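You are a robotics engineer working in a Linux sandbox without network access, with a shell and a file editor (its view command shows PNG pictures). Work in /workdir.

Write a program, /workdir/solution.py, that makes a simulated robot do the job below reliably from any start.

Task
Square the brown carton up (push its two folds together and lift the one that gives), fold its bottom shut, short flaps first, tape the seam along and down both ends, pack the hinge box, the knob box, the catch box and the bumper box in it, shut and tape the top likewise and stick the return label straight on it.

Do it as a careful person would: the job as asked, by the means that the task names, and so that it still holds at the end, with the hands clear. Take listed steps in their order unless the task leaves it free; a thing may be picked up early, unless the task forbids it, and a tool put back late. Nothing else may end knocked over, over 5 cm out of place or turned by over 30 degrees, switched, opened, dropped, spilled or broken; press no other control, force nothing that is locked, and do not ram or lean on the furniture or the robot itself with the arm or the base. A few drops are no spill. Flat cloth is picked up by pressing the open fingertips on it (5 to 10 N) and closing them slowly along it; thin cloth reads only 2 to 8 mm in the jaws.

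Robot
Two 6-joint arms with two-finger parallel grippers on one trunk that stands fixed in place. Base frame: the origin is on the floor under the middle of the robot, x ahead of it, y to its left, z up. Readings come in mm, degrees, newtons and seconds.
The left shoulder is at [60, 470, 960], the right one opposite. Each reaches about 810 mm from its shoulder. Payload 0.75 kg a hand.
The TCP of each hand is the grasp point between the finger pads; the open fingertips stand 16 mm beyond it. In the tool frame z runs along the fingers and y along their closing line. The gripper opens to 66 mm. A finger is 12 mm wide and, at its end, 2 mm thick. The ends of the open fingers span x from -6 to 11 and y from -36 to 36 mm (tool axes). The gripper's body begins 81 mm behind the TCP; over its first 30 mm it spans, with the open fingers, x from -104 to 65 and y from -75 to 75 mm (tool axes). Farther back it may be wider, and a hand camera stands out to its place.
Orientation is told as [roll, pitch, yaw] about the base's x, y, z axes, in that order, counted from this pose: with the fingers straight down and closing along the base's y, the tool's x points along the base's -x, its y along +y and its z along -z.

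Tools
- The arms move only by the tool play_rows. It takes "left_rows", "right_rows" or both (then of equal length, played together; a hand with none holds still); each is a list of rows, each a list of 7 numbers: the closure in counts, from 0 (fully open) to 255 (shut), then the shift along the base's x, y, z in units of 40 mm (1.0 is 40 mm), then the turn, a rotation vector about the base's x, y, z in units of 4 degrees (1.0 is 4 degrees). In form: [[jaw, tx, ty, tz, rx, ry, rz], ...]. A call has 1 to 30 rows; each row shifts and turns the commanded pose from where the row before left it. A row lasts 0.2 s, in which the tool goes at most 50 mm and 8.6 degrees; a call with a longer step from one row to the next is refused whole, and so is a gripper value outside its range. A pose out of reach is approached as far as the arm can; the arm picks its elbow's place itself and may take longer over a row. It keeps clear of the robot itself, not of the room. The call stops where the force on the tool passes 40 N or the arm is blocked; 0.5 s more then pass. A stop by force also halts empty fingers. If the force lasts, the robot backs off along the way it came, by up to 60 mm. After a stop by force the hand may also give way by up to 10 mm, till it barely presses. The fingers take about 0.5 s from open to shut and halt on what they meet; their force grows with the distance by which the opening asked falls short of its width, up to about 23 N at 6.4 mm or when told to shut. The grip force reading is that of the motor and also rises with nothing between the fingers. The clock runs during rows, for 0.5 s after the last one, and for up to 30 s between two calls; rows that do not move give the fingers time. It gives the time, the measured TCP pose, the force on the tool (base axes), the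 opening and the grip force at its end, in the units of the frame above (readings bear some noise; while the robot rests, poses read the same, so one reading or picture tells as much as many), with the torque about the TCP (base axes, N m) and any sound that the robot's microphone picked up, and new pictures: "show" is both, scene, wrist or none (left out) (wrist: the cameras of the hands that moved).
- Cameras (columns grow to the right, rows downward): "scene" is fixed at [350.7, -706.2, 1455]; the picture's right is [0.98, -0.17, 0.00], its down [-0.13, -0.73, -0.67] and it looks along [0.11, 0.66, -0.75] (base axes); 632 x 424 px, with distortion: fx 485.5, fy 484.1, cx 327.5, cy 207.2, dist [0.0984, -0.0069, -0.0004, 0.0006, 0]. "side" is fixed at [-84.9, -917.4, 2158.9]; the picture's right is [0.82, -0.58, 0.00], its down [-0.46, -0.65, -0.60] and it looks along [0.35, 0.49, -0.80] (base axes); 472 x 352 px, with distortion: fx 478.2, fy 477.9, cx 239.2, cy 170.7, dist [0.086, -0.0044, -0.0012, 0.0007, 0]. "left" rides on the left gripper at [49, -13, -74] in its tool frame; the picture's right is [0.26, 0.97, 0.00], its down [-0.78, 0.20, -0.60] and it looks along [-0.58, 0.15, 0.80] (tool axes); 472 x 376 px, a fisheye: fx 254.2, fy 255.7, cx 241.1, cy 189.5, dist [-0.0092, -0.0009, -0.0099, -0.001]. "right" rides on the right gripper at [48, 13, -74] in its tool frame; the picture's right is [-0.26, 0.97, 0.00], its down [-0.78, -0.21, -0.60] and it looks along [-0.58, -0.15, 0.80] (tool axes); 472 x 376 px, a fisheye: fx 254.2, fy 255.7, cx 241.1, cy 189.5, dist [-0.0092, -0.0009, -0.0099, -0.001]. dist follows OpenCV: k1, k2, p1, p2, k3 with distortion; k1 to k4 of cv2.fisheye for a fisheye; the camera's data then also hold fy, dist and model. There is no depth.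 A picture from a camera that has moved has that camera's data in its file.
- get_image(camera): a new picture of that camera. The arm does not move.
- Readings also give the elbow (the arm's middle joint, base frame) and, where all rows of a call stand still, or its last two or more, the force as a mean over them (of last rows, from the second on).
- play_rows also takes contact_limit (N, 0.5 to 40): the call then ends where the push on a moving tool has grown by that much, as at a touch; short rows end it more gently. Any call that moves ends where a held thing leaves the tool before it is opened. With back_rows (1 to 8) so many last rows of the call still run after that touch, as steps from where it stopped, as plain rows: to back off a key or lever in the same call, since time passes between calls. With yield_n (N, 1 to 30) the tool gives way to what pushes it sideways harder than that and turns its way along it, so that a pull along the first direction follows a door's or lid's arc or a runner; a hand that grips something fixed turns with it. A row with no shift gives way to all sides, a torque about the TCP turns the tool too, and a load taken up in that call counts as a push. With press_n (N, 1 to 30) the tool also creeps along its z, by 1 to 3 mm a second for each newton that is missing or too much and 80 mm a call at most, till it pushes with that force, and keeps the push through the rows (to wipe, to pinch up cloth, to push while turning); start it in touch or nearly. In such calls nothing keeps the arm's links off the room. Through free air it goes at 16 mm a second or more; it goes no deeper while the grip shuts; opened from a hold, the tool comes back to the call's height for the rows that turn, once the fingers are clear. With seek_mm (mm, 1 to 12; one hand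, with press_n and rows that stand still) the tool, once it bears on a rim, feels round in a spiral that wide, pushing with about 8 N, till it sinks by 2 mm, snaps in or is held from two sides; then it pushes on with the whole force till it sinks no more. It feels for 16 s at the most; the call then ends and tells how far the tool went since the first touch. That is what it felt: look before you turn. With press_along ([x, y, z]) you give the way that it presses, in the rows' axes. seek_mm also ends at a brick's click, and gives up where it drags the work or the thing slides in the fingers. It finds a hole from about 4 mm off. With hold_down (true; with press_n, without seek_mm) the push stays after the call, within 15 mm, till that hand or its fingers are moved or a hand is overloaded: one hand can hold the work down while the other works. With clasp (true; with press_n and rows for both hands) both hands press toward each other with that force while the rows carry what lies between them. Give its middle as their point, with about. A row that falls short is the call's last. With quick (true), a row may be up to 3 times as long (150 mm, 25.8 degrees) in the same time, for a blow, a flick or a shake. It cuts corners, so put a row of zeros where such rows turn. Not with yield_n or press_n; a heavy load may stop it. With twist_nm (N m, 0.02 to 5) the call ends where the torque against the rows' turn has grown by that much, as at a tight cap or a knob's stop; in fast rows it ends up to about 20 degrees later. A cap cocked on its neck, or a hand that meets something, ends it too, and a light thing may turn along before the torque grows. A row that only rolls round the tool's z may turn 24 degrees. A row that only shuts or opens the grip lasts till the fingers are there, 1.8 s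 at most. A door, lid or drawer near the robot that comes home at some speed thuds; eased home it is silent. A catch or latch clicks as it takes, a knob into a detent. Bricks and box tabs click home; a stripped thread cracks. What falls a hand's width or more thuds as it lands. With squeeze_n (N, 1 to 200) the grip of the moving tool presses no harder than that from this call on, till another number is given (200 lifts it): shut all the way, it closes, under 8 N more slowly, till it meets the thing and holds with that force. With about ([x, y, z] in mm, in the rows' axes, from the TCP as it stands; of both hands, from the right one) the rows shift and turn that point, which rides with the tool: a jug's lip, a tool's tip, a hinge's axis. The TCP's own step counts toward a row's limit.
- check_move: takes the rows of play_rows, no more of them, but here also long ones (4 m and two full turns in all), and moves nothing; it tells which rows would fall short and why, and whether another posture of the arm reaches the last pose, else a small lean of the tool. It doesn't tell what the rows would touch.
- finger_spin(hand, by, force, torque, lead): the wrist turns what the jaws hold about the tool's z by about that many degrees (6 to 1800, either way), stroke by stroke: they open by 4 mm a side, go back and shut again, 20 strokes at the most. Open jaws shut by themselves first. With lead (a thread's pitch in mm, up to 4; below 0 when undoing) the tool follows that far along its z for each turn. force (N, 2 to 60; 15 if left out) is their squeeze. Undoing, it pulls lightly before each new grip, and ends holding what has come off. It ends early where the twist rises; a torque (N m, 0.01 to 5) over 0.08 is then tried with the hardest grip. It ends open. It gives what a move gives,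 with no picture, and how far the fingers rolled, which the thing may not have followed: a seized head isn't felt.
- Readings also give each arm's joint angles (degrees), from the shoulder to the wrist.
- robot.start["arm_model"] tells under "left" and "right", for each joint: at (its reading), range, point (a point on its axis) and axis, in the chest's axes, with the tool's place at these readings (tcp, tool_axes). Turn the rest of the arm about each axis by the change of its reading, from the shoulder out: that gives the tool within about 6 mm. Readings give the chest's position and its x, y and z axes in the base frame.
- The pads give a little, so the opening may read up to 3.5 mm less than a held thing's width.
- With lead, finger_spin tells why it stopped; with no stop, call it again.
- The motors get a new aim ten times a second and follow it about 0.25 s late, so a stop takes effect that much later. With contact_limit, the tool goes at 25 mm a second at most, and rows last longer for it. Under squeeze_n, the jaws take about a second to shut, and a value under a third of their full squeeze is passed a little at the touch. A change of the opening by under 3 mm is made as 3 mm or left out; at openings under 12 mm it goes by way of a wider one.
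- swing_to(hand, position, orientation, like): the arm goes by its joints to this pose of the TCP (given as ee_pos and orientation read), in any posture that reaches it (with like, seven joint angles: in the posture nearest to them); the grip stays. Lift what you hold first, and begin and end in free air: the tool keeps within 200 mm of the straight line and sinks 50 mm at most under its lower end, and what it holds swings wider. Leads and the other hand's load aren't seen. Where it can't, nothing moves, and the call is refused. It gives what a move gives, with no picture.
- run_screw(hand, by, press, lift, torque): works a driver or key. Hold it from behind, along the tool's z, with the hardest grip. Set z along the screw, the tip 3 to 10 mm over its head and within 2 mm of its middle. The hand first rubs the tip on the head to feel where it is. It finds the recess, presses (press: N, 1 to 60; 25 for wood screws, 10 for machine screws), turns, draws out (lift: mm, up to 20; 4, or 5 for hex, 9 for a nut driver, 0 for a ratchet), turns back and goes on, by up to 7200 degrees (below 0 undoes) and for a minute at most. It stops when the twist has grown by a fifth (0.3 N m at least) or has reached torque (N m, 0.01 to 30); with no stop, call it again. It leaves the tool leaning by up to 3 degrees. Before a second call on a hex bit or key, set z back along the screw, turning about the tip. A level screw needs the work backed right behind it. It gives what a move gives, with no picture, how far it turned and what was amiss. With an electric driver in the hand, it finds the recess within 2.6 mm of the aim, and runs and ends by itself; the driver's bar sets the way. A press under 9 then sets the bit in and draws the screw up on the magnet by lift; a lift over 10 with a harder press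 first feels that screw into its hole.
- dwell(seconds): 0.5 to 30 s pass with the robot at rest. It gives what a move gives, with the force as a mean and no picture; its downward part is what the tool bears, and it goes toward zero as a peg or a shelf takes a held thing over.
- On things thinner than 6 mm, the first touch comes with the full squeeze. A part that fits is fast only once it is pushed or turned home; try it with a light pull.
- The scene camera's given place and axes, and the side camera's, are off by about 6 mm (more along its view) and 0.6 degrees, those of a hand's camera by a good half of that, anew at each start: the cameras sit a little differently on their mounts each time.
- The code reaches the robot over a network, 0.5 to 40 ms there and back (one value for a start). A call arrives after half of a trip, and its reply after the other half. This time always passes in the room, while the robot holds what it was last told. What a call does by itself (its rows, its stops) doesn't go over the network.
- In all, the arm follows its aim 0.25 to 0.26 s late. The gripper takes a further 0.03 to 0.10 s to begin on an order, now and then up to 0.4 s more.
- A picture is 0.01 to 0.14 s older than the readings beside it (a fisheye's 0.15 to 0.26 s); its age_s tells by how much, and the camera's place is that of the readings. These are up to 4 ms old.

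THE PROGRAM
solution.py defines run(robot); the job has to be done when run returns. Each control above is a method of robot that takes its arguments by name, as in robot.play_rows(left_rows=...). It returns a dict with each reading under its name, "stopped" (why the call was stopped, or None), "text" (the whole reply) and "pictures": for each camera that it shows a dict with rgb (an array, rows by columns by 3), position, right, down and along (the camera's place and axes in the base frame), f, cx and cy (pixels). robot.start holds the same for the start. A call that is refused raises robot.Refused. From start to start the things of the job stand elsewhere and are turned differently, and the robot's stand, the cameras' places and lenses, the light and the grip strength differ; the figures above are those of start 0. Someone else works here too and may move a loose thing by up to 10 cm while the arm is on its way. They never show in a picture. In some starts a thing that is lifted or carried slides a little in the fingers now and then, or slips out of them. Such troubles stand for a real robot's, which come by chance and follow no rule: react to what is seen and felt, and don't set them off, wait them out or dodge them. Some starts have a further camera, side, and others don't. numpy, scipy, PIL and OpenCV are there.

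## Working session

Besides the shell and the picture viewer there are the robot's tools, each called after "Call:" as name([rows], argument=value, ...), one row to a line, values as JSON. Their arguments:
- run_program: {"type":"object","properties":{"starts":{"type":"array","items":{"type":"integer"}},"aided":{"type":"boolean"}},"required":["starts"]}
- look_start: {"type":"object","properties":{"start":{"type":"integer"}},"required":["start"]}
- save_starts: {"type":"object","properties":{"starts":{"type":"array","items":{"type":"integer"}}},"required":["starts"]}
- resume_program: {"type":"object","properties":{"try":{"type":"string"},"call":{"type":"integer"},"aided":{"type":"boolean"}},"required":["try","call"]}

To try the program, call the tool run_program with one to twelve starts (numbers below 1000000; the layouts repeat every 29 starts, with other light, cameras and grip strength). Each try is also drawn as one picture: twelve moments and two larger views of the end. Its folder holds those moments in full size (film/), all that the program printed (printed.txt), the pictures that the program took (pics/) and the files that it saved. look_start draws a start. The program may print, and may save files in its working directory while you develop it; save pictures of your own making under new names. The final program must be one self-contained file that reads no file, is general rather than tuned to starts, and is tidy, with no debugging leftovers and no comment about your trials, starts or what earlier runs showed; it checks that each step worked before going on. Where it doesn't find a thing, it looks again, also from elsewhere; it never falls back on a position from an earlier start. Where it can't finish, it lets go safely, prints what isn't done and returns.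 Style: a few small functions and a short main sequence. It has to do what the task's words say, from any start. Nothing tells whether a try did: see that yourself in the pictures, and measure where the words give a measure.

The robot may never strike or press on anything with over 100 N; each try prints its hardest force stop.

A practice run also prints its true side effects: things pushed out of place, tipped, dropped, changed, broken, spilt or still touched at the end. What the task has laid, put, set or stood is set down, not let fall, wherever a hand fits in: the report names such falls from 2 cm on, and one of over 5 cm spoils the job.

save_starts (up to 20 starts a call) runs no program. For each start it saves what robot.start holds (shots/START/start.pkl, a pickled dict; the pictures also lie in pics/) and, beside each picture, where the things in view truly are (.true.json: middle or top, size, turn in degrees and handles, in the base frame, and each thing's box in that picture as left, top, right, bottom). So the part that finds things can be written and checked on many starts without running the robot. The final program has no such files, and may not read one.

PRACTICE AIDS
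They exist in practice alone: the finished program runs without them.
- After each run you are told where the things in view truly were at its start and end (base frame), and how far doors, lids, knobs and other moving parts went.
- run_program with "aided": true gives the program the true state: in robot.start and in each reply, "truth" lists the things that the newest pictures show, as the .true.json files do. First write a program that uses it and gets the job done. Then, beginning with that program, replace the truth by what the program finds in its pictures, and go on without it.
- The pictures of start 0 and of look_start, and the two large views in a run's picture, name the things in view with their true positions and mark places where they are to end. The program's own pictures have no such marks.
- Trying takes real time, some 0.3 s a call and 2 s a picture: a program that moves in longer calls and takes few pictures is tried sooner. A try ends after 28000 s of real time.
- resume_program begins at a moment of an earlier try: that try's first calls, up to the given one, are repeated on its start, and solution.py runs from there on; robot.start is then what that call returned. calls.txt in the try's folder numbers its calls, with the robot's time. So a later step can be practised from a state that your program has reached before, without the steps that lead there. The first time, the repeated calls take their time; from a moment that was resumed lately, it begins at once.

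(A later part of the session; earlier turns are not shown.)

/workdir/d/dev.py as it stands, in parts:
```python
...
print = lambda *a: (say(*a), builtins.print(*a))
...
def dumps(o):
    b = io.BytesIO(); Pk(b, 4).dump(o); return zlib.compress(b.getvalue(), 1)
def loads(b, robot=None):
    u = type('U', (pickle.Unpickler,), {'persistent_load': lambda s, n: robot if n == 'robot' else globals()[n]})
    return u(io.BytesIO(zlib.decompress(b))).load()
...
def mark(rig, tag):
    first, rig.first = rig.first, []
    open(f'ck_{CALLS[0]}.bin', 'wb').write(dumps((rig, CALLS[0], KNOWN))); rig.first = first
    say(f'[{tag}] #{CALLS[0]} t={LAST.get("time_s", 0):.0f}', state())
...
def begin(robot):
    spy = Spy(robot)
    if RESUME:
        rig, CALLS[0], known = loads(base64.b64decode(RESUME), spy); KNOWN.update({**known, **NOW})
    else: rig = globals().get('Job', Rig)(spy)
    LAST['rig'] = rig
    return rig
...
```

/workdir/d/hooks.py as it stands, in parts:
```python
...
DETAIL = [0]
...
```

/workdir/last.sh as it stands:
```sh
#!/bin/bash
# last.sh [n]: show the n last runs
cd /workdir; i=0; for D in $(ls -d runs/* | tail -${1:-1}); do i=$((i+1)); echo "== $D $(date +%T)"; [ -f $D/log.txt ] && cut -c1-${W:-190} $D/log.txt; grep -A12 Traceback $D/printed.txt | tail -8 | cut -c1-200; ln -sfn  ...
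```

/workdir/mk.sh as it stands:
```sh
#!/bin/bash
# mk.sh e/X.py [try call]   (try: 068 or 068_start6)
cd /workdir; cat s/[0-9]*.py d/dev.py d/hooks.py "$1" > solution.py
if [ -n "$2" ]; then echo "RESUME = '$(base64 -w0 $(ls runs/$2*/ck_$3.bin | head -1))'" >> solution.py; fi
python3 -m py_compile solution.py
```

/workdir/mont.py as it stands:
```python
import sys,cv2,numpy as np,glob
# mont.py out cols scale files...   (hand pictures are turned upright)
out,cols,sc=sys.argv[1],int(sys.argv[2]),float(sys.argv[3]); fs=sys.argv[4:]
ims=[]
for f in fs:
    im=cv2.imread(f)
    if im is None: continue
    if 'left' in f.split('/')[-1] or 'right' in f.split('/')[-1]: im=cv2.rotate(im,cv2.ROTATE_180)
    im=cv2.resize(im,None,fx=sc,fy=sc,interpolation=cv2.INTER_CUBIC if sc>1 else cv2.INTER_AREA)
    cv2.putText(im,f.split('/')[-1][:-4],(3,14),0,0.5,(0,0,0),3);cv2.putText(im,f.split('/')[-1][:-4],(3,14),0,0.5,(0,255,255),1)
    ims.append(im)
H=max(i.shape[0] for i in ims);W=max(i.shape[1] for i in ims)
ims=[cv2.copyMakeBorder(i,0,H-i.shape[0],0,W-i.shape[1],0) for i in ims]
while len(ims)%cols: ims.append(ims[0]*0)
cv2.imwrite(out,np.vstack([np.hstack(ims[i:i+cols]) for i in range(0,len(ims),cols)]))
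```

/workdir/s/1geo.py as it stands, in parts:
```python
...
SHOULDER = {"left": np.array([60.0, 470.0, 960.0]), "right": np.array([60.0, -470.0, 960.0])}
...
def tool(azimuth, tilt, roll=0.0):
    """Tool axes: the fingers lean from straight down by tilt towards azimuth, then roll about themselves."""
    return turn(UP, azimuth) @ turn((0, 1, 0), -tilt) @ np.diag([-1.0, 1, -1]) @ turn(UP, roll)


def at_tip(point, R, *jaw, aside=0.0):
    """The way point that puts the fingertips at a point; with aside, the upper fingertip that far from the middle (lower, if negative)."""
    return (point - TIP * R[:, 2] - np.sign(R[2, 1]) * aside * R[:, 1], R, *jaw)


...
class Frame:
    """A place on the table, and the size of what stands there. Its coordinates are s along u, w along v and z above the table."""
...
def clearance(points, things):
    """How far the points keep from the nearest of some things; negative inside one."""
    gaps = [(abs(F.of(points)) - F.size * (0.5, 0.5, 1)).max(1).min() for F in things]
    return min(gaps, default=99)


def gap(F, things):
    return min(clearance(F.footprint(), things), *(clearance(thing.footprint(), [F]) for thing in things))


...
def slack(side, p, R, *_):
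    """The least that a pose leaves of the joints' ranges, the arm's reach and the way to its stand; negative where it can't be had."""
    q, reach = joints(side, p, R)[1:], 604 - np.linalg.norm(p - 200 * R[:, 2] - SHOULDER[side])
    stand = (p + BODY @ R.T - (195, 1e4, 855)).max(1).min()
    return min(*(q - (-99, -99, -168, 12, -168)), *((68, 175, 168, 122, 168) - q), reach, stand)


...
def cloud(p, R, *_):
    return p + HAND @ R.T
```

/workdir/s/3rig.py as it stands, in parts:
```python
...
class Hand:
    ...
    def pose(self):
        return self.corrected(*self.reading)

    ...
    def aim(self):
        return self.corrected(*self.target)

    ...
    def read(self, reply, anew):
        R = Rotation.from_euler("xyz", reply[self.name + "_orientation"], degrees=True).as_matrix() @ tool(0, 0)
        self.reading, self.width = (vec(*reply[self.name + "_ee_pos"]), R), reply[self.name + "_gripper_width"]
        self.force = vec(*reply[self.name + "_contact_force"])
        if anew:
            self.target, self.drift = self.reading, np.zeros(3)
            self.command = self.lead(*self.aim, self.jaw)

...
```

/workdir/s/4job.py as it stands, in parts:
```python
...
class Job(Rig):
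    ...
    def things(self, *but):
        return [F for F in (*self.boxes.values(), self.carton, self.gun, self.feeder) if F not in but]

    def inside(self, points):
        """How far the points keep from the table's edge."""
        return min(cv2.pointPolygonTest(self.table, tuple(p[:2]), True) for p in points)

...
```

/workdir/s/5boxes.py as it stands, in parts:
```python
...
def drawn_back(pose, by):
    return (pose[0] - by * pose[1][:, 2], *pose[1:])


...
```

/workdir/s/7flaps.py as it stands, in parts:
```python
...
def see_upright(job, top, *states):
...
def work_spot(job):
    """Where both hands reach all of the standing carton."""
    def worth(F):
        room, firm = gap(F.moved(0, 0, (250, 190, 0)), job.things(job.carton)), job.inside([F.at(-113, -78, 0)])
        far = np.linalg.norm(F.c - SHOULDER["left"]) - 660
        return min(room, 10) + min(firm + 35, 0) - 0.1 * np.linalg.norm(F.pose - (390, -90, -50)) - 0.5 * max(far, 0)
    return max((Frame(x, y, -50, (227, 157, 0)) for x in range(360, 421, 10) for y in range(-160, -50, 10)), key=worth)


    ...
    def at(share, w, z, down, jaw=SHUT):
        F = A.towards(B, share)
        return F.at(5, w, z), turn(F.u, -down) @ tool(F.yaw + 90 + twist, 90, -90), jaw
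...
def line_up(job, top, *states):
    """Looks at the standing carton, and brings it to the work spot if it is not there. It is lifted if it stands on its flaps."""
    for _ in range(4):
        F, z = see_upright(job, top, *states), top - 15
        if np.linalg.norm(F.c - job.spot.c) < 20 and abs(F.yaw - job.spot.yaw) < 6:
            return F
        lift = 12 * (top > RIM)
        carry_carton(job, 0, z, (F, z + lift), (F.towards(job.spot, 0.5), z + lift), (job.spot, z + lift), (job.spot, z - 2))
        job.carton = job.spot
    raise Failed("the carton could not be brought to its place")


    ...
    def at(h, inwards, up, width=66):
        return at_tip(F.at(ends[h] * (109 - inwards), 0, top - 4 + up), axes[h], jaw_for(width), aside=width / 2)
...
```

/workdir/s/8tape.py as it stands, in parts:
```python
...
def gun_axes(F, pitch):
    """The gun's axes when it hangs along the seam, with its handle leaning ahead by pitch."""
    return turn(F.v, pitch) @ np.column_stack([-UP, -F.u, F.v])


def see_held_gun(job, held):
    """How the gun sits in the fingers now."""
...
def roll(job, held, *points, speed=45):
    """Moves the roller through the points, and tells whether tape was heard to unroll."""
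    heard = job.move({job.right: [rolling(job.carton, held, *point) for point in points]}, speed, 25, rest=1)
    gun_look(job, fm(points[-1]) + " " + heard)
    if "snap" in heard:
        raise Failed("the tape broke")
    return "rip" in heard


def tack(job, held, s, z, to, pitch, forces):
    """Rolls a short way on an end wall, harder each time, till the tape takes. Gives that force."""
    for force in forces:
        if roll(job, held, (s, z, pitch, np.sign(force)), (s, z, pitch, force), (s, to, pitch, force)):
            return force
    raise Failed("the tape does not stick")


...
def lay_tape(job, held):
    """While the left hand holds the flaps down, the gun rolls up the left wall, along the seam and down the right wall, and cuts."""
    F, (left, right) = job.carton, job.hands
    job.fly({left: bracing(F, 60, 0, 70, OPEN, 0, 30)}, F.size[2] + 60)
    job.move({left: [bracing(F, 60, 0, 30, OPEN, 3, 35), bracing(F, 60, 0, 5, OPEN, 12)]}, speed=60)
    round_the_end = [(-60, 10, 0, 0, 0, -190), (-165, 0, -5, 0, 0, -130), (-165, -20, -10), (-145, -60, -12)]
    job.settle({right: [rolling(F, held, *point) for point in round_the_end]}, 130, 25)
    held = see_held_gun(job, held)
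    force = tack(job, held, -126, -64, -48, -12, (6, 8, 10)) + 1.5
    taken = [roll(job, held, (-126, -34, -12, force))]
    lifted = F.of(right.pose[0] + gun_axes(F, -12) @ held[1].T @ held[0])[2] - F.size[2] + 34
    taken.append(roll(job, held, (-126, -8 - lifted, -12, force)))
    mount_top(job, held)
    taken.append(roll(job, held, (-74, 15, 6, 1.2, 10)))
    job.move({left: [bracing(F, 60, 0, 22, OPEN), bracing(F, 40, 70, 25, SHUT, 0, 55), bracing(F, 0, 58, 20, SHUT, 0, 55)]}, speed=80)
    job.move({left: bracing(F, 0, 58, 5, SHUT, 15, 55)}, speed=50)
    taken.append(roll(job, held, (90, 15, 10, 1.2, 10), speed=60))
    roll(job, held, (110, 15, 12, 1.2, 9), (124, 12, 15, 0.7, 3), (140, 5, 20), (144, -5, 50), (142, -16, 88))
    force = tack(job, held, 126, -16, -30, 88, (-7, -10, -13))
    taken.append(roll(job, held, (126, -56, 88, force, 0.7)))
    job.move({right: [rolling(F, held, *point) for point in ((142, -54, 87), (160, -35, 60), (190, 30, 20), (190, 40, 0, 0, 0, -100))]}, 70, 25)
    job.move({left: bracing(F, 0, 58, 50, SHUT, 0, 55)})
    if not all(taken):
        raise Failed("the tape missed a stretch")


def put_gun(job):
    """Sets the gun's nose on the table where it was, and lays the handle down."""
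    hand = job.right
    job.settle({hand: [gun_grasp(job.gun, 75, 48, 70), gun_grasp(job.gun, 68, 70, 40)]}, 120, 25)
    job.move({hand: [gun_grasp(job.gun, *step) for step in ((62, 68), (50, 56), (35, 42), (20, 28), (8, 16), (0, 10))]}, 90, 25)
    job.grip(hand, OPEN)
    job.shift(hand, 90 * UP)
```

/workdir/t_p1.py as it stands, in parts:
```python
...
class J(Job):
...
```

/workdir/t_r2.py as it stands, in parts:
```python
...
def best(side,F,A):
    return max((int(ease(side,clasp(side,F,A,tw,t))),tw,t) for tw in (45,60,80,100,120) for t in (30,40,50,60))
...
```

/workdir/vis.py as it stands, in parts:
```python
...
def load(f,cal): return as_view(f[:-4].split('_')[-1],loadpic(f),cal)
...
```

Call:
resume_program(try="090_start16", call=439, aided=true)

```text
start 16: the program ran to its end; ended at 904 s after 29 calls; force stops 0; side effects: return gun is still touched; picture: runs/091_start16/film.png
truly, at the start (base frame, mm): brown carton middle [363.0, -314.0, 742.0], turned -68.0 degrees; hinge box middle [572.0, -130.0, 755.0], turned 54.0 degrees; brown carton inside top [322.0, -331.0, 818.0], turned -68.0 degrees; knob box middle [420.0, -51.0, 760.0], turned 133.0 degrees; catch box middle [406.0, 128.0, 754.0], turned -17.0 degrees; bumper box middle [292.0, -99.0, 752.0], turned 52.0 degrees; return label middle [530.0, 22.0, 815.0], turned -102.0 degrees; brown carton left wall middle [350.0, -282.0, 748.0], turned to 2.0 degrees (shut 90.0, open 0.0); brown carton left bottom flap middle [271.0, -314.0, 748.0], turned to 0.0 degrees (shut 90.0, open 0.0); brown carton front bottom flap middle [281.0, -348.0, 742.0], turned to 0.0 degrees (shut 90.0, open 0.0); brown carton back wall middle [420.0, -453.0, 751.0], turned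 to 178.0 degrees (shut 90.0, open 0.0); brown carton left top flap middle [428.0, -249.0, 748.0], turned to 0.0 degrees (shut 90.0, open 0.0); brown carton front top flap middle [445.0, -280.0, 742.0], turned to 0.0 degrees (shut 90.0, open 0.0); brown carton back bottom flap middle [338.0, -487.0, 751.0], turned to 0.0 degrees (shut 90.0, open 0.0); brown carton back top flap middle [503.0, -419.0, 751.0], turned to 0.0 degrees (shut 90.0, open 0.0); brown carton right wall middle [434.0, -486.0, 744.0], turned to 2.0 degrees (shut 90.0, open 0.0)
truly, at the end (base frame, mm): brown carton middle [419.0, -29.0, 792.0], turned -50.0 degrees; knob box middle [390.0, -86.0, 766.0], turned -139.0 degrees; catch box middle [440.0, -124.0, 761.0], turned -131.0 degrees; return label middle [530.0, 22.0, 815.0], turned -102.0 degrees; blue tape gun middle [93.0, -1.0, 1012.0], turned -158.0 degrees; brown carton left wall middle [290.0, 4.0, 792.0], turned to 87.6 degrees (shut 90.0, open 0.0); brown carton left top flap middle [316.0, -24.0, 840.0], turned to 88.7 degrees (shut 90.0, open 0.0); brown carton front top flap middle [396.0, -49.0, 866.0], turned to 53.3 degrees (shut 90.0, open 0.0); brown carton back top flap middle [329.0, -114.0, 866.0], turned to 53.3 degrees (shut 90.0, open 0.0); brown carton back wall middle [306.0, -134.0, 792.0], turned to 92.4 degrees (shut 90.0, open 0.0); brown carton front bottom flap middle [390.0, -54.0, 742.0], turned to 90.0 degrees (shut 90.0, open 0.0); brown carton back bottom flap middle [335.0, -109.0, 742.0], turned to 90.0 degrees (shut 90.0, open 0.0); brown carton right top flap middle [409.0, -138.0, 840.0], turned to 89.1 degrees (shut 90.0, open 0.0); brown carton right bottom flap middle [409.0, -138.0, 745.0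], turned to 89.7 degrees (shut 90.0, open 0.0); brown carton right wall middle [435.0, -166.0, 792.0], turned to 87.6 degrees (shut 90.0, open 0.0); label feeder middle [556.0, 17.0, 777.0], turned -102.0 degrees
truly, parts that move: brown carton left wall turns from 90 (shut) to 0 (open) degrees: 2 at the start, 2 to 87.6 on the way, 87.6 at the end; brown carton left bottom flap turns from 90 (shut) to 0 (open) degrees: 0 at the start, 0 to 0 on the way, 0 at the end; brown carton front bottom flap turns from 90 (shut) to 0 (open) degrees: 0 at the start, 0 to 90 on the way, 90 at the end; brown carton back wall turns from 90 (shut) to 0 (open) degrees: 178 at the start, 92.4 to 178 on the way, 92.4 at the end; brown carton left top flap turns from 90 (shut) to 0 (open) degrees: 0 at the start, 0 to 146.8 on the way, 88.7 at the end; brown carton front top flap turns from 90 (shut) to 0 (open) degrees: 0 at the start, -49.9 to 90.3 on the way, 53.3 at the end; brown carton back bottom flap turns from 90 (shut) to 0 (open) degrees: 0 at the start, 0 to 90.1 on the way, 90 at the end; brown carton back top flap turns from 90 (shut) to 0 (open) degrees: 0 at the start, -1.2 to 90.3 on the way, 53.3 at the end
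```

```bash
cd /workdir; W=190 ./last.sh | sed 's/ [Kflr][bt]f=9.//g'; python3 mont.py v/a.png 1 1.6 P/$(ls P | grep left.png | tail -1)
```

```text
== runs/091_start16 00:59:20
   held -2.2,3.8,3.0,0.2 0.89/111 182,-32,165
   held 4.1,-0.7,0.1,0.2 0.94/101 186,-31,167
    #444 roller -137,3,-59 pitch -12 side 1 yaw 2 in hand 181,-37,167 F 0,1,-2 w21.8  lw=88 -5,-4,-1
[hover] #444 t=881  lw=88 carton:419,-29,792 y-50 t90
   -126,-64,-12,1  #446 roller -126,3,-57 pitch -12 side 1 yaw 1 in hand 183,-32,167 F -8,7,-4 w21.8  lw=88 -5,-4,-1
   -126,-64,-12,2  #448 roller -125,5,-55 pitch -11 side 1 yaw 1 in hand 184,-26,168 F 3,-5,-5 w21.8  lw=88 -5,-4,-1
   -126,-64,-12,4 rip #450 roller -125,7,-56 pitch -11 side 1 yaw 1 in hand 185,-14,168 F 1,-5,-6 w22.4  lw=88 -5,-4,-1
   -126,-64,-12,5  #452 roller -125,6,-57 pitch -10 side 1 yaw 1 in hand 186,-6,168 F 0,-4,-5 w23.1  lw=88 -5,-4,-1
   -126,-64,-12,6  #454 roller -127,4,-58 pitch -9 side 0 yaw 0 in hand 189,1,167 F -0,-3,-5 w23.6  lw=88 -5,-4,-1
   -126,-60,-12,6  #456 roller -126,2,-52 pitch -9 side -0 yaw 1 in hand 191,4,164 F -2,-2,-6 w24.0  lw=88 -5,-4,-1
  #457 roll:2 {'heard': 'snap, rip'}
   -126,-56,-12,6 snap, rip #458 roller -126,1,-50 pitch -9 side -1 yaw 0 in hand 192,4,162 F -5,0,-8 w24.1  lw=88 -5,-4,-1
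   -126,-48,-12,6  #460 roller -126,1,-45 pitch -9 side -1 yaw 0 in hand 191,5,163 F -5,1,-8 w24.1  lw=88 -5,-4,-1
   -126,-34,-12,8 rip #462 roller -126,-5,-33 pitch -8 side -2 yaw -1 in hand 196,17,158 F -7,1,-8 w25.3  lw=88 -5,-4,-1
  #463 roll:2 {'heard': 'snap'}
   -190,30,0,0,0,-150 snap #465 roller -188,-157,27 pitch 1 side -2 yaw 1 in hand 198,-34,162 F -5,4,-2 w21.8  lw=88 -5,-4,-1
```

View /workdir/v/a.png

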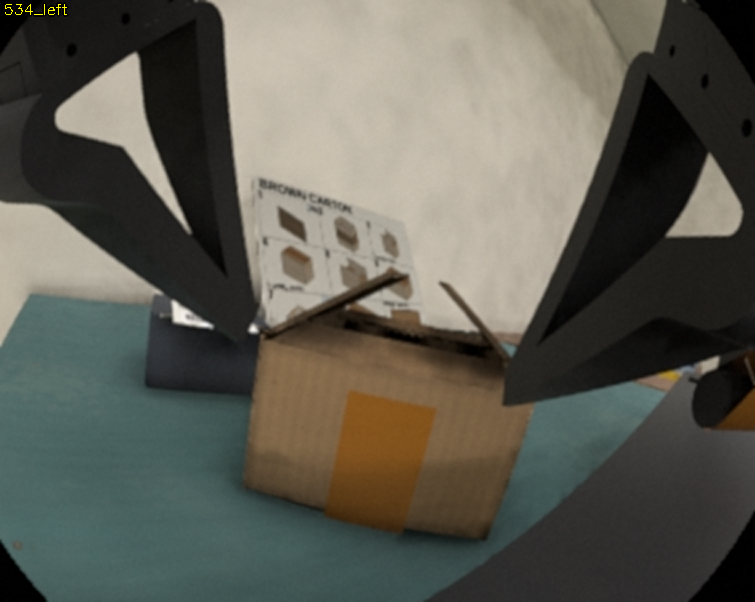

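```bash
cd /workdir; python3 - <<'E'
import cv2
im=cv2.imread('/workdir/runs/088_start16/film/11_745s.png') if __import__('os').path.exists('/workdir/runs/088_start16/film/11_745s.png') else None
import glob
f=sorted(glob.glob('/workdir/runs/088_start16/pics/*scene.png'))[-1]; im=cv2.imread(f); print(im.shape)
cv2.imwrite('/workdir/v/a.png',cv2.resize(im[20:280,370:632],None,fx=3.2,fy=3.2,interpolation=cv2.INTER_CUBIC))
E
```

```text
(424, 632, 3)
```

View /workdir/v/a.png

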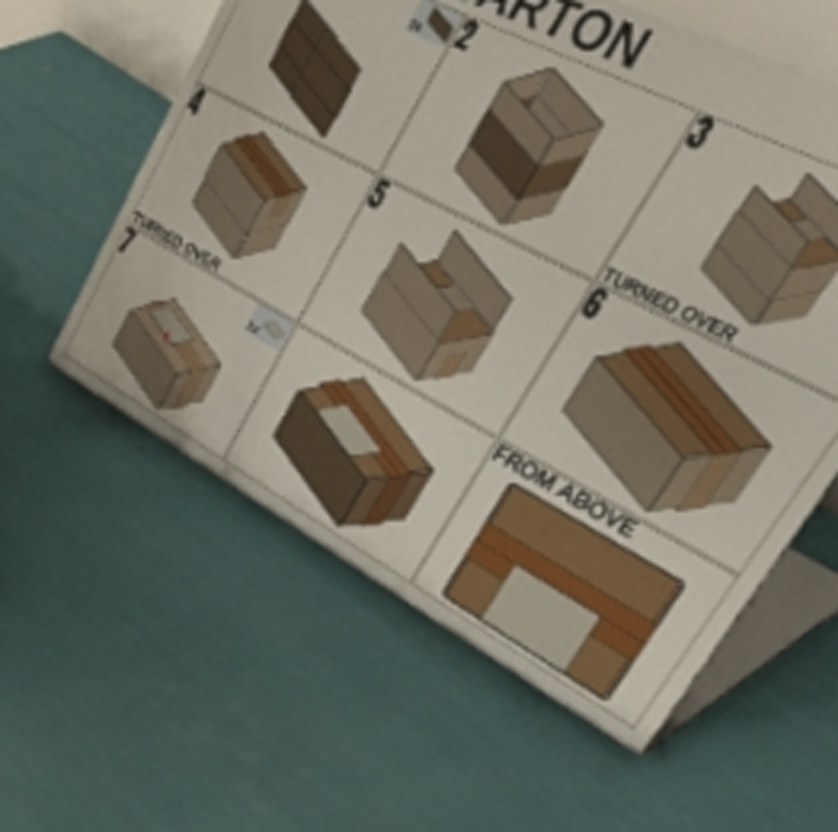

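```bash
cd /workdir; python3 - <<'E'
s=open('/workdir/s/8tape.py').read()
s=s.replace('''tells whether tape was heard to unroll."""''','''tells whether tape was heard to unroll. Halfway down a wall it may part."""''')
s=s.replace('''    if "snap" in heard:''','''    if "snap" in heard and all(point[1] >= -30 for point in points):''')
s=s.replace("tack(job, held, -126, -64, -48,","tack(job, held, -126, -60, -48,").replace("(126, -56, 88, force, 0.7)","(126, -62, 88, force, 0.7)").replace("((142, -54, 87),","((142, -56, 87),")
open('/workdir/s/8tape.py','w').write(s)
E
cat > e/b7.py <<'E'
def run(robot):
    job = begin(robot); DETAIL[0] = 1; F, (left, right) = job.carton, job.hands
    G = right.aim[1].T @ gun_axes(F, 0); held = see_held_gun(job, (G @ (247, -33.3, 10), G))
    lay_tape(job, held); put_gun(job)
    see_upright(job, 103, (90, 90, 90)); mark(job, 'taped')
E
./mk.sh e/b7.py 090_start16 439; grep -l -i label exp/*.py e/*.py; for f in $(grep -l -i label exp/*.py | tail -2); do echo "# $f"; cut -c1-230 $f; done; grep -l -i 'label' runs/*/log.txt | tail
```

```text
exp/e2.py
# exp/e2.py
def A(rig):
    L,R=rig.left,rig.right
    c,u,v=flat_frame(truth(rig)); au=bearing(u); lf=c-187*u; rf=c+187*u
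    RL=tool(au+20,2); RR=tool(au+180-20,20)
    rig.move(left=at_tip(lf-10*u+80*UP,RL,SHUT),right=at_tip(rf+14*u+80*UP,RR,SHUT))
    rig.move(left=at_tip(lf-10*u+10*UP,RL),right=at_tip(rf+14*u+4*UP,RR))
    feel(rig,L,-UP,24,3); feel(rig,R,-UP,24,3); log(rig,'felt')
    rig.shift(L,-6*UP)
    z=hover(rig,R); log(rig,'hover')
    for k in range(5):
        rig.shift(R,-10*u+(z+2-R.p[2])*UP,speed=40); log(rig,f'in{k}')
    snap(rig,'right','left')
    rig.shift(R,18*UP,speed=30); log(rig,'up')
    rad=unit((R.p-SHOULDER['right'])*[1,1,0])
    for k in range(8):
        if rig.move(right=(R.aim-4*u+2*rad*0,R.aim_R),left=(L.aim+2*u,L.aim_R),speed=20,rest=3): break
        log(rig,f'p{k}')
        if truth(rig).get('left wall',{}).get('now',0)>5: break
    snap(rig,'right','left','scene'); log(rig)
def B(rig):
    L,R=rig.left,rig.right
    c,u,v=flat_frame(truth(rig)); au=bearing(u); lf=c-185*u
    P=lambda s,w,z: lf+s*u+w*v+z*UP
    RL=tool(au+30,25); RR=tool(au+180-15,48,90)
    if not feasible('right',low_finger(P(385,-105,0),RR)[0],RR): RR=tool(au+180-15,48,-90); print('other roll')
    print(joints('right',low_finger(P(385,-105,0),RR)[0],RR))
    rig.move(left=at_tip(P(130,0,80),RL,SHUT),right=low_finger(P(385,-105,80),RR))
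    rig.move(left=at_tip(P(130,0,15),RL),right=low_finger(P(385,-105,8),RR))
    feel(rig,L,-UP,24,3); feel(rig,R,-UP,30,3); log(rig,'felt'); print(ltip(R))
    z=hover(rig,R); log(rig,'hover'); snap(rig,'right')
    for k in range(4):
        rig.shift(R,-8*u+(z+1-R.p[2])*UP,speed=40); log(rig,f'in{k}'); print(ltip(R))
    snap(rig,'right')
    for a in (15,30,50,70,85):
        rig.move(right=low_finger(P(352,-50-55*np.cos(np.radians(a)),12+55*np.sin(np.radians(a))),RR),speed=50); log(rig,f'a{a}')
    snap(rig,'right','scene'); log(rig)
    rig.shift(R,50*u-30*v,rest=3); angs(rig)
    rig.move(left=at_tip(P(130,0,60),RL)); angs(rig)
    RL=tool(au+55,35)
    rig.move(left=[at_tip(P(120,-150,70),RL),at_tip(P(175,-130,30),RL),at_tip(P(185,-100,10),RL)],right=[low_finger(P(400,-20,60),RR),low_finger(P(388,-20,8),RR)])
    feel(rig,L,-UP,24,3); feel(rig,R,-UP,30,3); log(rig,'felt'); snap(rig,'left')
    z=hover(rig,R)
    for k in range(3):
        rig.shift(R,-10*u+(z+1-R.p[2])*UP,speed=40)
    log(rig,'under')
    for a in (8,15,25,35):
        rig.move(right=low_finger(P(208+150*np.cos(np.radians(a)),-20,4+150*np.sin(np.radians(a))),RR),speed=50); log(rig,f'w{a}')
    snap(rig,'left','right','scene'); log(rig)
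    rig.shift(R,50*u,rest=3); angs(rig)
    rig.shift(L,-60*v+40*UP,rest=10); angs(rig); snap(rig); angs(rig)
def C(rig):
    L,R=rig.left,rig.right
    c,u,v=flat_frame(truth(rig))
    rig.move(right=(vec(430,-380,930),tool(0,0))); snap(rig,'right')
    g=truth(rig)['blue tape gun']; a=g['yaw']; ex=heading(a); ey=heading(a+90)
    h=vec(*g['centre'])-72*ex-17*ey
    RR=tool(a,10)
    rig.move(right=(h+100*UP,RR),left=(vec(380,150,950),tool(-60,60)))
    rig.move(right=(h-8*UP,RR),speed=80)
    rig.grip(R,SHUT)
    rig.move(right=[(h+200*UP+40*ex,RR),(h+300*UP+20*ex,RR)],speed=120)
    p=c+10*u; av=bearing(v)
    RR=tool(av,0); RL=tool(av-75,55)
    rig.move(right=(vec(p[0],p[1],1040),RR),left=at_tip(c-120*u-30*v+30*UP,RL,0),rest=3)
    rig.move(right=(R.aim,RR),squeeze_n=7,rest=15); rig.move(right=(R.aim,RR),squeeze_n=200,rest=5); snap(rig,'left'); gunpose(rig)
    t=0
    for k in range(2):
        t+=truth(rig)['blue tape gun']['tilt']-90; RR=tool(av,t); rig.move(right=(R.aim,RR),rest=2); gunpose(rig)
    feel(rig,L,-UP,40,4)
    rig.move(right=(vec(p[0],p[1],1000),RR),speed=80); gunpose(rig)
    feel(rig,R,-UP,50,4); snap(rig,'left'); log(rig,'felt'); gunpose(rig)
    for k in range(3):
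        rig.shift(R,35*u,speed=40); snap(rig,'left'); log(rig,'drag','r'); gunpose(rig)
    rig.shift(R,25*UP,speed=40); snap(rig,'left'); log(rig,'lift','r'); gunpose(rig)
    rig.shift(R,25*UP,speed=40); snap(rig,'left'); log(rig,'lift','r'); gunpose(rig)
    rig.shift(R,40*UP-30*u,speed=40); snap(rig,'left','scene'); log(rig,'lift','r'); gunpose(rig)
def D(rig):
    L,R=rig.left,rig.right
    T=truth(rig); t=T['return label']; c=vec(*t['centre']); az=t['yaw']+90; d=heading(az)
    RL=tool(az,62,90); e=c-57*d
    print(joints('left',e,tool(az,62,90)),joints('left',e,tool(az,62,-90)))
    if not feasible('left',e,RL): RL=tool(az,62,-90)
    RR=tool(40,50)
    rig.move(left=at_tip(e-40*d+60*UP,RL,130),right=(e-vec(60,190,-50),RR))
    rig.move(left=at_tip(e-25*d+3*UP,RL)); rig.settle(L,at_tip(e-25*d+3*UP,RL)[0],RL); snap(rig,'left','right'); log(rig,'pre','l',['return label'])
    rig.shift(L,42*d-6*UP,speed=40); snap(rig,'left'); log(rig,'in','l',['return label'])
    rig.grip(L,SHUT); snap(rig,'left'); log(rig,'shut','l',['return label'])
    for k in range(3):
        rig.shift(L,20*UP-10*d,speed=40); snap(rig,'right'); log(rig,'up','l',['return label'])
    rig.shift(L,-100*d+20*UP,speed=80,rest=3); snap(rig,'left','right'); log(rig,'back','l',['return label'])
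    rig.grip(L,100); rig.move(left=(L.aim,RL),rest=8); snap(rig,'left','right'); log(rig,'open','l',['return label'])
def run(robot):
    rig=Rig(Spy(robot))
    {14:A,15:B,22:C,27:D}[layout(rig)](rig)
runs/010_start27/log.txt
```

Call:
resume_program(try="090_start16", call=439, aided=true)

```text
start 16: the program crashed; ended at 900 s after 23 calls; force stops 0; side effects: return carton back top is still touched; return carton front top is still touched; return gun is still touched; picture: runs/092_start16/film.png
truly, at the start (base frame, mm): brown carton middle [363.0, -314.0, 742.0], turned -68.0 degrees; hinge box middle [572.0, -130.0, 755.0], turned 54.0 degrees; brown carton inside top [322.0, -331.0, 818.0], turned -68.0 degrees; knob box middle [420.0, -51.0, 760.0], turned 133.0 degrees; catch box middle [406.0, 128.0, 754.0], turned -17.0 degrees; bumper box middle [292.0, -99.0, 752.0], turned 52.0 degrees; return label middle [530.0, 22.0, 815.0], turned -102.0 degrees; brown carton left wall middle [350.0, -282.0, 748.0], turned to 2.0 degrees (shut 90.0, open 0.0); brown carton left bottom flap middle [271.0, -314.0, 748.0], turned to 0.0 degrees (shut 90.0, open 0.0); brown carton front bottom flap middle [281.0, -348.0, 742.0], turned to 0.0 degrees (shut 90.0, open 0.0); brown carton back wall middle [420.0, -453.0, 751.0], turned to 178.0 degrees (shut 90.0, open 0.0); brown carton left top flap middle [428.0, -249.0, 748.0], turned to 0.0 degrees (shut 90.0, open 0.0); brown carton front top flap middle [445.0, -280.0, 742.0], turned to 0.0 degrees (shut 90.0, open 0.0); brown carton back bottom flap middle [338.0, -487.0, 751.0], turned to 0.0 degrees (shut 90.0, open 0.0); brown carton back top flap middle [503.0, -419.0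, 751.0], turned to 0.0 degrees (shut 90.0, open 0.0); brown carton right wall middle [434.0, -486.0, 744.0], turned to 2.0 degrees (shut 90.0, open 0.0)
truly, at the end (base frame, mm): brown carton middle [419.0, -29.0, 792.0], turned -50.0 degrees; knob box middle [390.0, -86.0, 766.0], turned -139.0 degrees; catch box middle [440.0, -124.0, 761.0], turned -131.0 degrees; return label middle [530.0, 22.0, 815.0], turned -102.0 degrees; brown carton right top flap middle [409.0, -138.0, 839.0], turned to 90.0 degrees (shut 90.0, open 0.0); brown carton front top flap middle [390.0, -54.0, 843.0], turned to 90.3 degrees (shut 90.0, open 0.0); brown carton back top flap middle [335.0, -109.0, 843.0], turned to 90.3 degrees (shut 90.0, open 0.0); brown carton right wall middle [435.0, -166.0, 792.0], turned to 87.6 degrees (shut 90.0, open 0.0); brown carton back wall middle [306.0, -134.0, 792.0], turned to 92.4 degrees (shut 90.0, open 0.0); brown carton left top flap middle [316.0, -24.0, 839.0], turned to 90.1 degrees (shut 90.0, open 0.0); blue tape gun middle [249.0, 23.0, 986.0], turned 165.0 degrees; brown carton left wall middle [290.0, 4.0, 792.0], turned to 87.6 degrees (shut 90.0, open 0.0); label feeder middle [556.0, 17.0, 777.0], turned -102.0 degrees; leaflet middle [766.0, -317.0, 873.0], turned -84.0 degrees
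truly, parts that move: brown carton left wall turns from 90 (shut) to 0 (open) degrees: 2 at the start, 2 to 87.6 on the way, 87.6 at the end; brown carton left bottom flap turns from 90 (shut) to 0 (open) degrees: 0 at the start, 0 to 0 on the way, 0 at the end; brown carton front bottom flap turns from 90 (shut) to 0 (open) degrees: 0 at the start, 0 to 0 on the way, 0 at the end; brown carton back wall turns from 90 (shut) to 0 (open) degrees: 178 at the start, 92.4 to 178 on the way, 92.4 at the end; brown carton left top flap turns from 90 (shut) to 0 (open) degrees: 0 at the start, 0 to 90.1 on the way, 90.1 at the end; brown carton front top flap turns from 90 (shut) to 0 (open) degrees: 0 at the start, 0 to 90.3 on the way, 90.3 at the end; brown carton back bottom flap turns from 90 (shut) to 0 (open) degrees: 0 at the start, 0 to 0 on the way, 0 at the end; brown carton back top flap turns from 90 (shut) to 0 (open) degrees: 0 at the start, 0 to 90.3 on the way, 90.3 at the end
Traceback (most recent call last):
  File "solution.py", line 1450, in run
    lay_tape(job, held); put_gun(job)
    ~~~~~~~~^^^^^^^^^^^
  File "solution.py", line 1335, in w
    try: return f(rig, *a, **k)
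                ~^^^^^^^^^^^^^^
  File "solution.py", line 1245, in lay_tape
    mount_top(job, held)
    ~~~~~~~~~^^^^^^^^^^^
  File "solution.py", line 1230, in mount_top
    raise Failed("the roller does not get over the carton's edge")
<run_path>.Failed: the roller does not get over the carton's edge
```

```bash
cd /workdir; W=190 ./last.sh | sed 's/ [Kflr][bt]f=9.//g'
```

```text
== runs/092_start16 01:01:46
   held -2.6,3.9,3.0,0.2 0.89/108 181,-32,165
   held 3.8,1.0,19.5,0.2 0.95/97 229,-31,97
   -126,-48,-12,6 rip #446 roller -124,-10,-52 pitch -10 side -2 yaw 0 in hand 234,8,88 F -4,-0,-8 w24.0  lw=88 -5,-4,-1
  #447 roll:2 {'heard': 'snap, rip'}
   -126,-34,-12,8 snap, rip #448 roller -126,-13,-40 pitch -9 side -3 yaw -0 in hand 235,24,82 F -5,1,-7 w25.2  lw=88 -5,-4,-1
   -126,-4,-12,8  #450 roller -126,-12,-11 pitch -9 side -3 yaw -1 in hand 237,24,82 F -6,2,-8 w25.2  lw=88 -5,-4,-1
   -124,14,-5,0  #452 roller -118,-18,9 pitch -5 side -4 yaw -0 in hand 238,-30,82 F -6,6,-3 w21.8  lw=88 -5,-4,-1
   -106,21,2  #454 roller -107,-20,15 pitch 2 side -4 yaw 1 in hand 238,-32,81 F -5,6,-4 w21.8  lw=88 -5,-4,-1
   -102,15,5,1,9  #456 roller -123,-34,-5 pitch 9 side -6 yaw -0 in hand 238,-31,81 F -7,2,-2 w21.8  lw=88 -5,-4,-1
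   on top -123,-20,-3
   -124,26,-5,0  #458 roller -118,-17,23 pitch -5 side -4 yaw -0 in hand 238,-32,81 F -7,5,-4 w21.8  lw=88 -5,-4,-1
   -106,33,2  #460 roller -108,-19,28 pitch 3 side -4 yaw -0 in hand 238,-31,81 F -5,6,-3 w21.8  lw=88 -5,-4,-1
   -102,15,5,1,9  #462 roller -124,-34,-4 pitch 9 side -6 yaw 1 in hand 238,-30,81 F -6,3,-3 w21.8  lw=88 -5,-4,-1
   on top -123,-20,-2
  FAILED lay_tape the roller does not get over the carton's edge
[lay_tape] #462 t=900  lw=88 carton:419,-29,792 y-50 t90
  File "solution.py", line 1450, in run
    lay_tape(job, held); put_gun(job)
    ~~~~~~~~^^^^^^^^^^^
  File "solution.py", line 1335, in w
    try: return f(rig, *a, **k)
                ~^^^^^^^^^^^^^^
  File "solution.py", line 1245, in lay_tape
    mount_top(job, held)
```

```bash
cd /workdir; cut -c1-260 runs/010_start27/log.txt | tail -22; ls runs/010_start27/pics | grep png | tr '\n' ' '; python3 mont.py v/a.png 4 0.68 $(ls runs/010_start27/pics/*.png | tail -12)
```

```text
[-37.  47.  89. 108.  34. -41.] [-37.  47.  89. 108.  34. 139.]
[pre] #6 l: tip 586,185,819 e -2,4,-1 F -2,3,3 w32 | lw=2 carton:456,-51,742 y-80 inside:412,-59,818 y-80  label:668,186,815 y-90
[in] #8 l: tip 627,183,812 e -4,1,-2 F -5,4,1 w32 | lw=2 carton:456,-51,742 y-80 inside:412,-59,818 y-80  label:668,186,815 y-90
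[shut] #10 l: tip 634,182,831 e 3,1,16 F -14,6,17 w1 | lw=2 carton:456,-51,742 y-80 inside:412,-59,818 y-80  label:670,186,824 y-90
[up] #12 l: tip 625,186,833 e 4,4,-2 F 9,-5,-1 w0 | lw=2 carton:456,-51,742 y-80 inside:412,-59,818 y-80  label:662,188,826 y-89 t4
[up] #14 l: tip 610,184,840 e -0,3,-14 F 6,-4,-4 w0 | lw=2 carton:456,-51,742 y-80 inside:412,-59,818 y-80  label:646,186,830 y-89 t13
[up] #16 l: tip 601,183,860 e 1,2,-14 F 5,-4,-3 w0 | lw=2 carton:456,-51,742 y-80 inside:412,-59,818 y-80  label:634,184,840 y-90 t26
[back] #19 l: tip 501,181,887 e 0,0,-7 F 2,-4,-3 w0 | lw=2 carton:456,-51,742 y-80 inside:412,-59,818 y-80  label:525,182,851 y-92 t45
[open] #23 l: tip 498,183,885 e -3,2,-9 F 1,-1,-3 w40 | lw=2 carton:456,-51,742 y-80 inside:412,-59,818 y-80  label:487,205,815 y-154 t89
000_left.png 000_right.png 000_scene.png 000_side.png 006_left.png 007_right.png 009_left.png 011_left.png 014_right.png 016_right.png 018_right.png 020_left.png 021_right.png 025_left.png 026_right.png 
```

View /workdir/v/a.png

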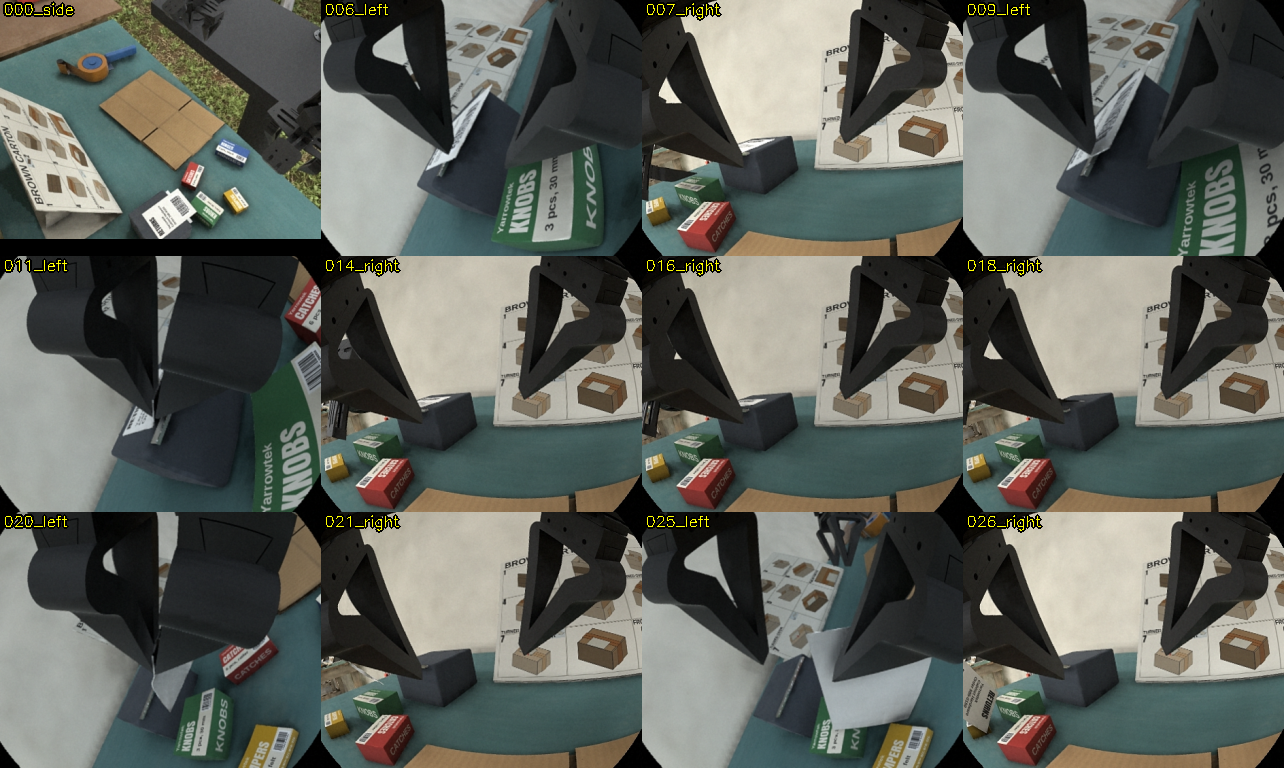

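```bash
cd /workdir; cat t_p1.py | head -20; python3 - <<'E'
s=open('/workdir/s/7flaps.py').read()
s=s.replace("for x in range(360, 421, 10) for y in range(-160, -50, 10))","for x in range(380, 421, 10) for y in range(-160, -50, 10))").replace("job.spot.c) < 20 and","job.spot.c) < 16 and")
open('/workdir/s/7flaps.py','w').write(s)
E
cat > t_r4.py <<'E'
from t_p1 import *
JS=loads(open('v/jobs.bin','rb').read())
for s in range(29):
    j=J(); j.__dict__.update(JS[s]); W=work_spot(j); f=j.feeder; out=[]
    for C in (W,Frame(395,-145,-50),Frame(400,-190,-50)):
        C=Frame(*C.pose,(227,157,103)); best=[]
        for roll in (90,-90):
            p=at_tip(f.at(0,-68,75),tool(f.yaw+90,62,roll)); q=drawn_back(p,40)
            best.append((int(min(slack('left',*p),slack('left',*q))),int(min(clearance(cloud(*p),[C]),clearance(cloud(*q),[C])))))
        out.append(best if not out else [b[1] for b in best])
    print(s,f.pose.round(),'edge %.0f'%j.table[...,0].min(),'spot',W.pose[:2],'d%.0f gap %.0f firm %.0f'%(np.linalg.norm(W.c-SHOULDER['left']),gap(W,j.things(j.carton)),j.inside([W.at(-113,-78,0)])),*out)
E
python3 t_r4.py; python3 - <<'E'
import json,glob
f=sorted(glob.glob('/workdir/shots/16/*.true.json')+glob.glob('/workdir/shots/16/*/*.true.json'))
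for g in f[:4]:
    for t in json.load(open(g)):
        if 'goal' in json.dumps(t) or 'label' in t.get('name',''): print(str(t)[:300])
E
```

```text
from vis import *
class J(Job):
    def __init__(s): s.calibration=Calibration(); s.left,s.right=s.hands=Hand('left',None),Hand('right',None)
def fake(s):
    j=J(); T=shot_truth(s); V=[as_view(n,c,j.calibration) for n,c in start(s)['pictures'].items()]
    j.carton=Frame(*true_flat(T),(372,254,13)); j.boxes={}
    for n in BOXES:
        t=T.get(n+' box')
        if t: j.boxes[n]=Frame(*t['centre'][:2],t['yaw'],BOXES[n])
    t=T.get('return label'); j.feeder=Frame(*t['centre'][:2],t['yaw']).moved(0,26,(120,122,75)) if t else Frame(700,300,0)
    f=find(lying_gun,['blue'],(500,-560,15),[v for v in V if not v.read],260,range(-72,73,12)); j.gun=Frame(*f.values,(307,125,58))
    j.table=find_table(V+V); return j
def plot(j,s,extra=()):
    k=4; a=np.zeros((150,330,3),np.uint8); px=lambda p:(int((520-p[1])/k),int((780-p[0])/k))
    cv2.fillPoly(a,[np.int32([px(p) for p in j.table[:,0]])],(0,70,70))
    for F,c in [(F,(255,255,255)) for F in j.things()]+list(extra): cv2.polylines(a,[np.int32([px(p) for p in block(F,*np.outer(F.size[:2],(-.5,.5)),(0,0))[5]])],True,c,1)
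    cv2.putText(a,str(s),(3,14),0,.5,(255,255,0),2); return a
if __name__=='__main__':
  ims=[]; JS={}
  for s in range(29):
0 [689. 210. -70.] edge 280 spot [390. -60.] d662 gap 96 firm -32 [(14, 49), (13, 49)] [68, 68] [91, 91]
1 [596. 155. -90.] edge 250 spot [380. -60.] d657 gap 92 firm -4 [(28, 14), (28, 21)] [42, 69] [74, 101]
2 [673.  77. -85.] edge 255 spot [380. -60.] d657 gap 110 firm -7 [(9, 16), (4, 24)] [33, 42] [48, 58]
3 [596. 155. -90.] edge 225 spot [380. -60.] d657 gap 105 firm -1 [(28, 14), (28, 21)] [42, 69] [74, 101]
4 [588. 149. -88.] edge 250 spot [380. -60.] d657 gap 83 firm -4 [(27, 9), (27, 15)] [33, 60] [64, 92]
5 [561.  50. -90.] edge 240 spot [380. -60.] d657 gap 36 firm -7 [(20, -32), (20, -32)] [-1, 0] [3, 27]
6 [662. 268. -75.] edge 300 spot [400. -60.] d667 gap 49 firm -36 [(25, 63), (25, 63)] [125, 125] [157, 158]
7 [644.  77. -91.] edge 255 spot [380. -60.] d657 gap 84 firm -7 [(16, 9), (15, 15)] [27, 43] [38, 76]
8 [659. 120. -98.] edge 265 spot [380. -60.] d657 gap 102 firm -17 [(20, 27), (20, 44)] [57, 97] [82, 128]
9 [648.  73. -73.] edge 250 spot [380. -60.] d657 gap 97 firm -6 [(0, -18), (-2, -18)] [23, 24] [33, 33]
10 [ 544.  139. -111.] edge 245 spot [380. -60.] d657 gap 59 firm 1 [(22, 17), (22, 41)] [82, 96] [120, 130]
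11 [605. 151. -68.] edge 250 spot [380. -60.] d657 gap 95 firm -6 [(15, -6), (15, -6)] [31, 31] [39, 62]
12 [ 654.  134. -104.] edge 240 spot [380. -60.] d657 gap 58 firm 1 [(16, 38), (16, 69)] [75, 122] [102, 147]
13 [ 568.  178. -112.] edge 245 spot [380. -60.] d657 gap 83 firm -1 [(8, 48), (8, 77)] [102, 131] [137, 161]
14 [636. 180. -94.] edge 255 spot [380. -60.] d657 gap 119 firm -7 [(24, 35), (24, 66)] [71, 118] [104, 143]
15 [556. 321. -93.] edge 250 spot [380. -60.] d657 gap 57 firm -5 [(20, 106), (20, 133)] [165, 193] [198, 225]
16 [ 555.   17. -102.] edge 195 spot [380. -70.] d665 gap 23 firm 52 [(22, -30), (22, -21)] [-1, -1] [7, 27]
17 [ 604.  229. -124.] edge 235 spot [380. -60.] d657 gap 119 firm 4 [(14, 125), (14, 158)] [175, 206] [203, 234]
18 [632. 231. -92.] edge 245 spot [380. -60.] d657 gap 109 firm -6 [(25, 55), (25, 96)] [102, 144] [134, 169]
19 [ 653.  161. -100.] edge 295 spot [400. -60.] d667 gap 119 firm -31 [(19, 33), (19, 71)] [83, 130] [108, 155]
20 [646. 155. -90.] edge 280 spot [400. -60.] d667 gap 71 firm -34 [(24, 22), (24, 35)] [57, 96] [82, 127]
21 [603. 127. -92.] edge 225 spot [380. -60.] d657 gap 85 firm 6 [(26, 9), (26, 18)] [29, 55] [60, 87]
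22 [549. 258. -84.] edge 210 spot [380. -60.] d657 gap 47 firm 38 [(36, 40), (36, 68)] [103, 130] [135, 163]
23 [596. 144. -81.] edge 225 spot [380. -60.] d657 gap 74 firm 15 [(23, 6), (23, 6)] [27, 46] [42, 71]
24 [599. 148. -63.] edge 245 spot [380. -60.] d657 gap 85 firm 2 [(11, -16), (11, -16)] [25, 25] [38, 45]
25 [ 615.   51. -119.] edge 280 spot [380. -60.] d657 gap 78 firm -35 [(11, 10), (11, 36)] [47, 79] [75, 106]
26 [586.  98. -62.] edge 200 spot [380. -60.] d657 gap 95 firm 48 [(2, -32), (2, -32)] [-16, -16] [15, 15]
27 [694. 186. -90.] edge 290 spot [390. -60.] d662 gap 131 firm -33 [(21, 62), (21, 62)] [114, 118] [139, 149]
28 [633.  97. -73.] edge 305 spot [410. -60.] d672 gap 58 firm -31 [(7, -26), (6, -26)] [25, 25] [33, 37]Traceback (most recent call last):
  File "<stdin>", line 5, in <module>
AttributeError: 'str' object has no attribute 'get'
```

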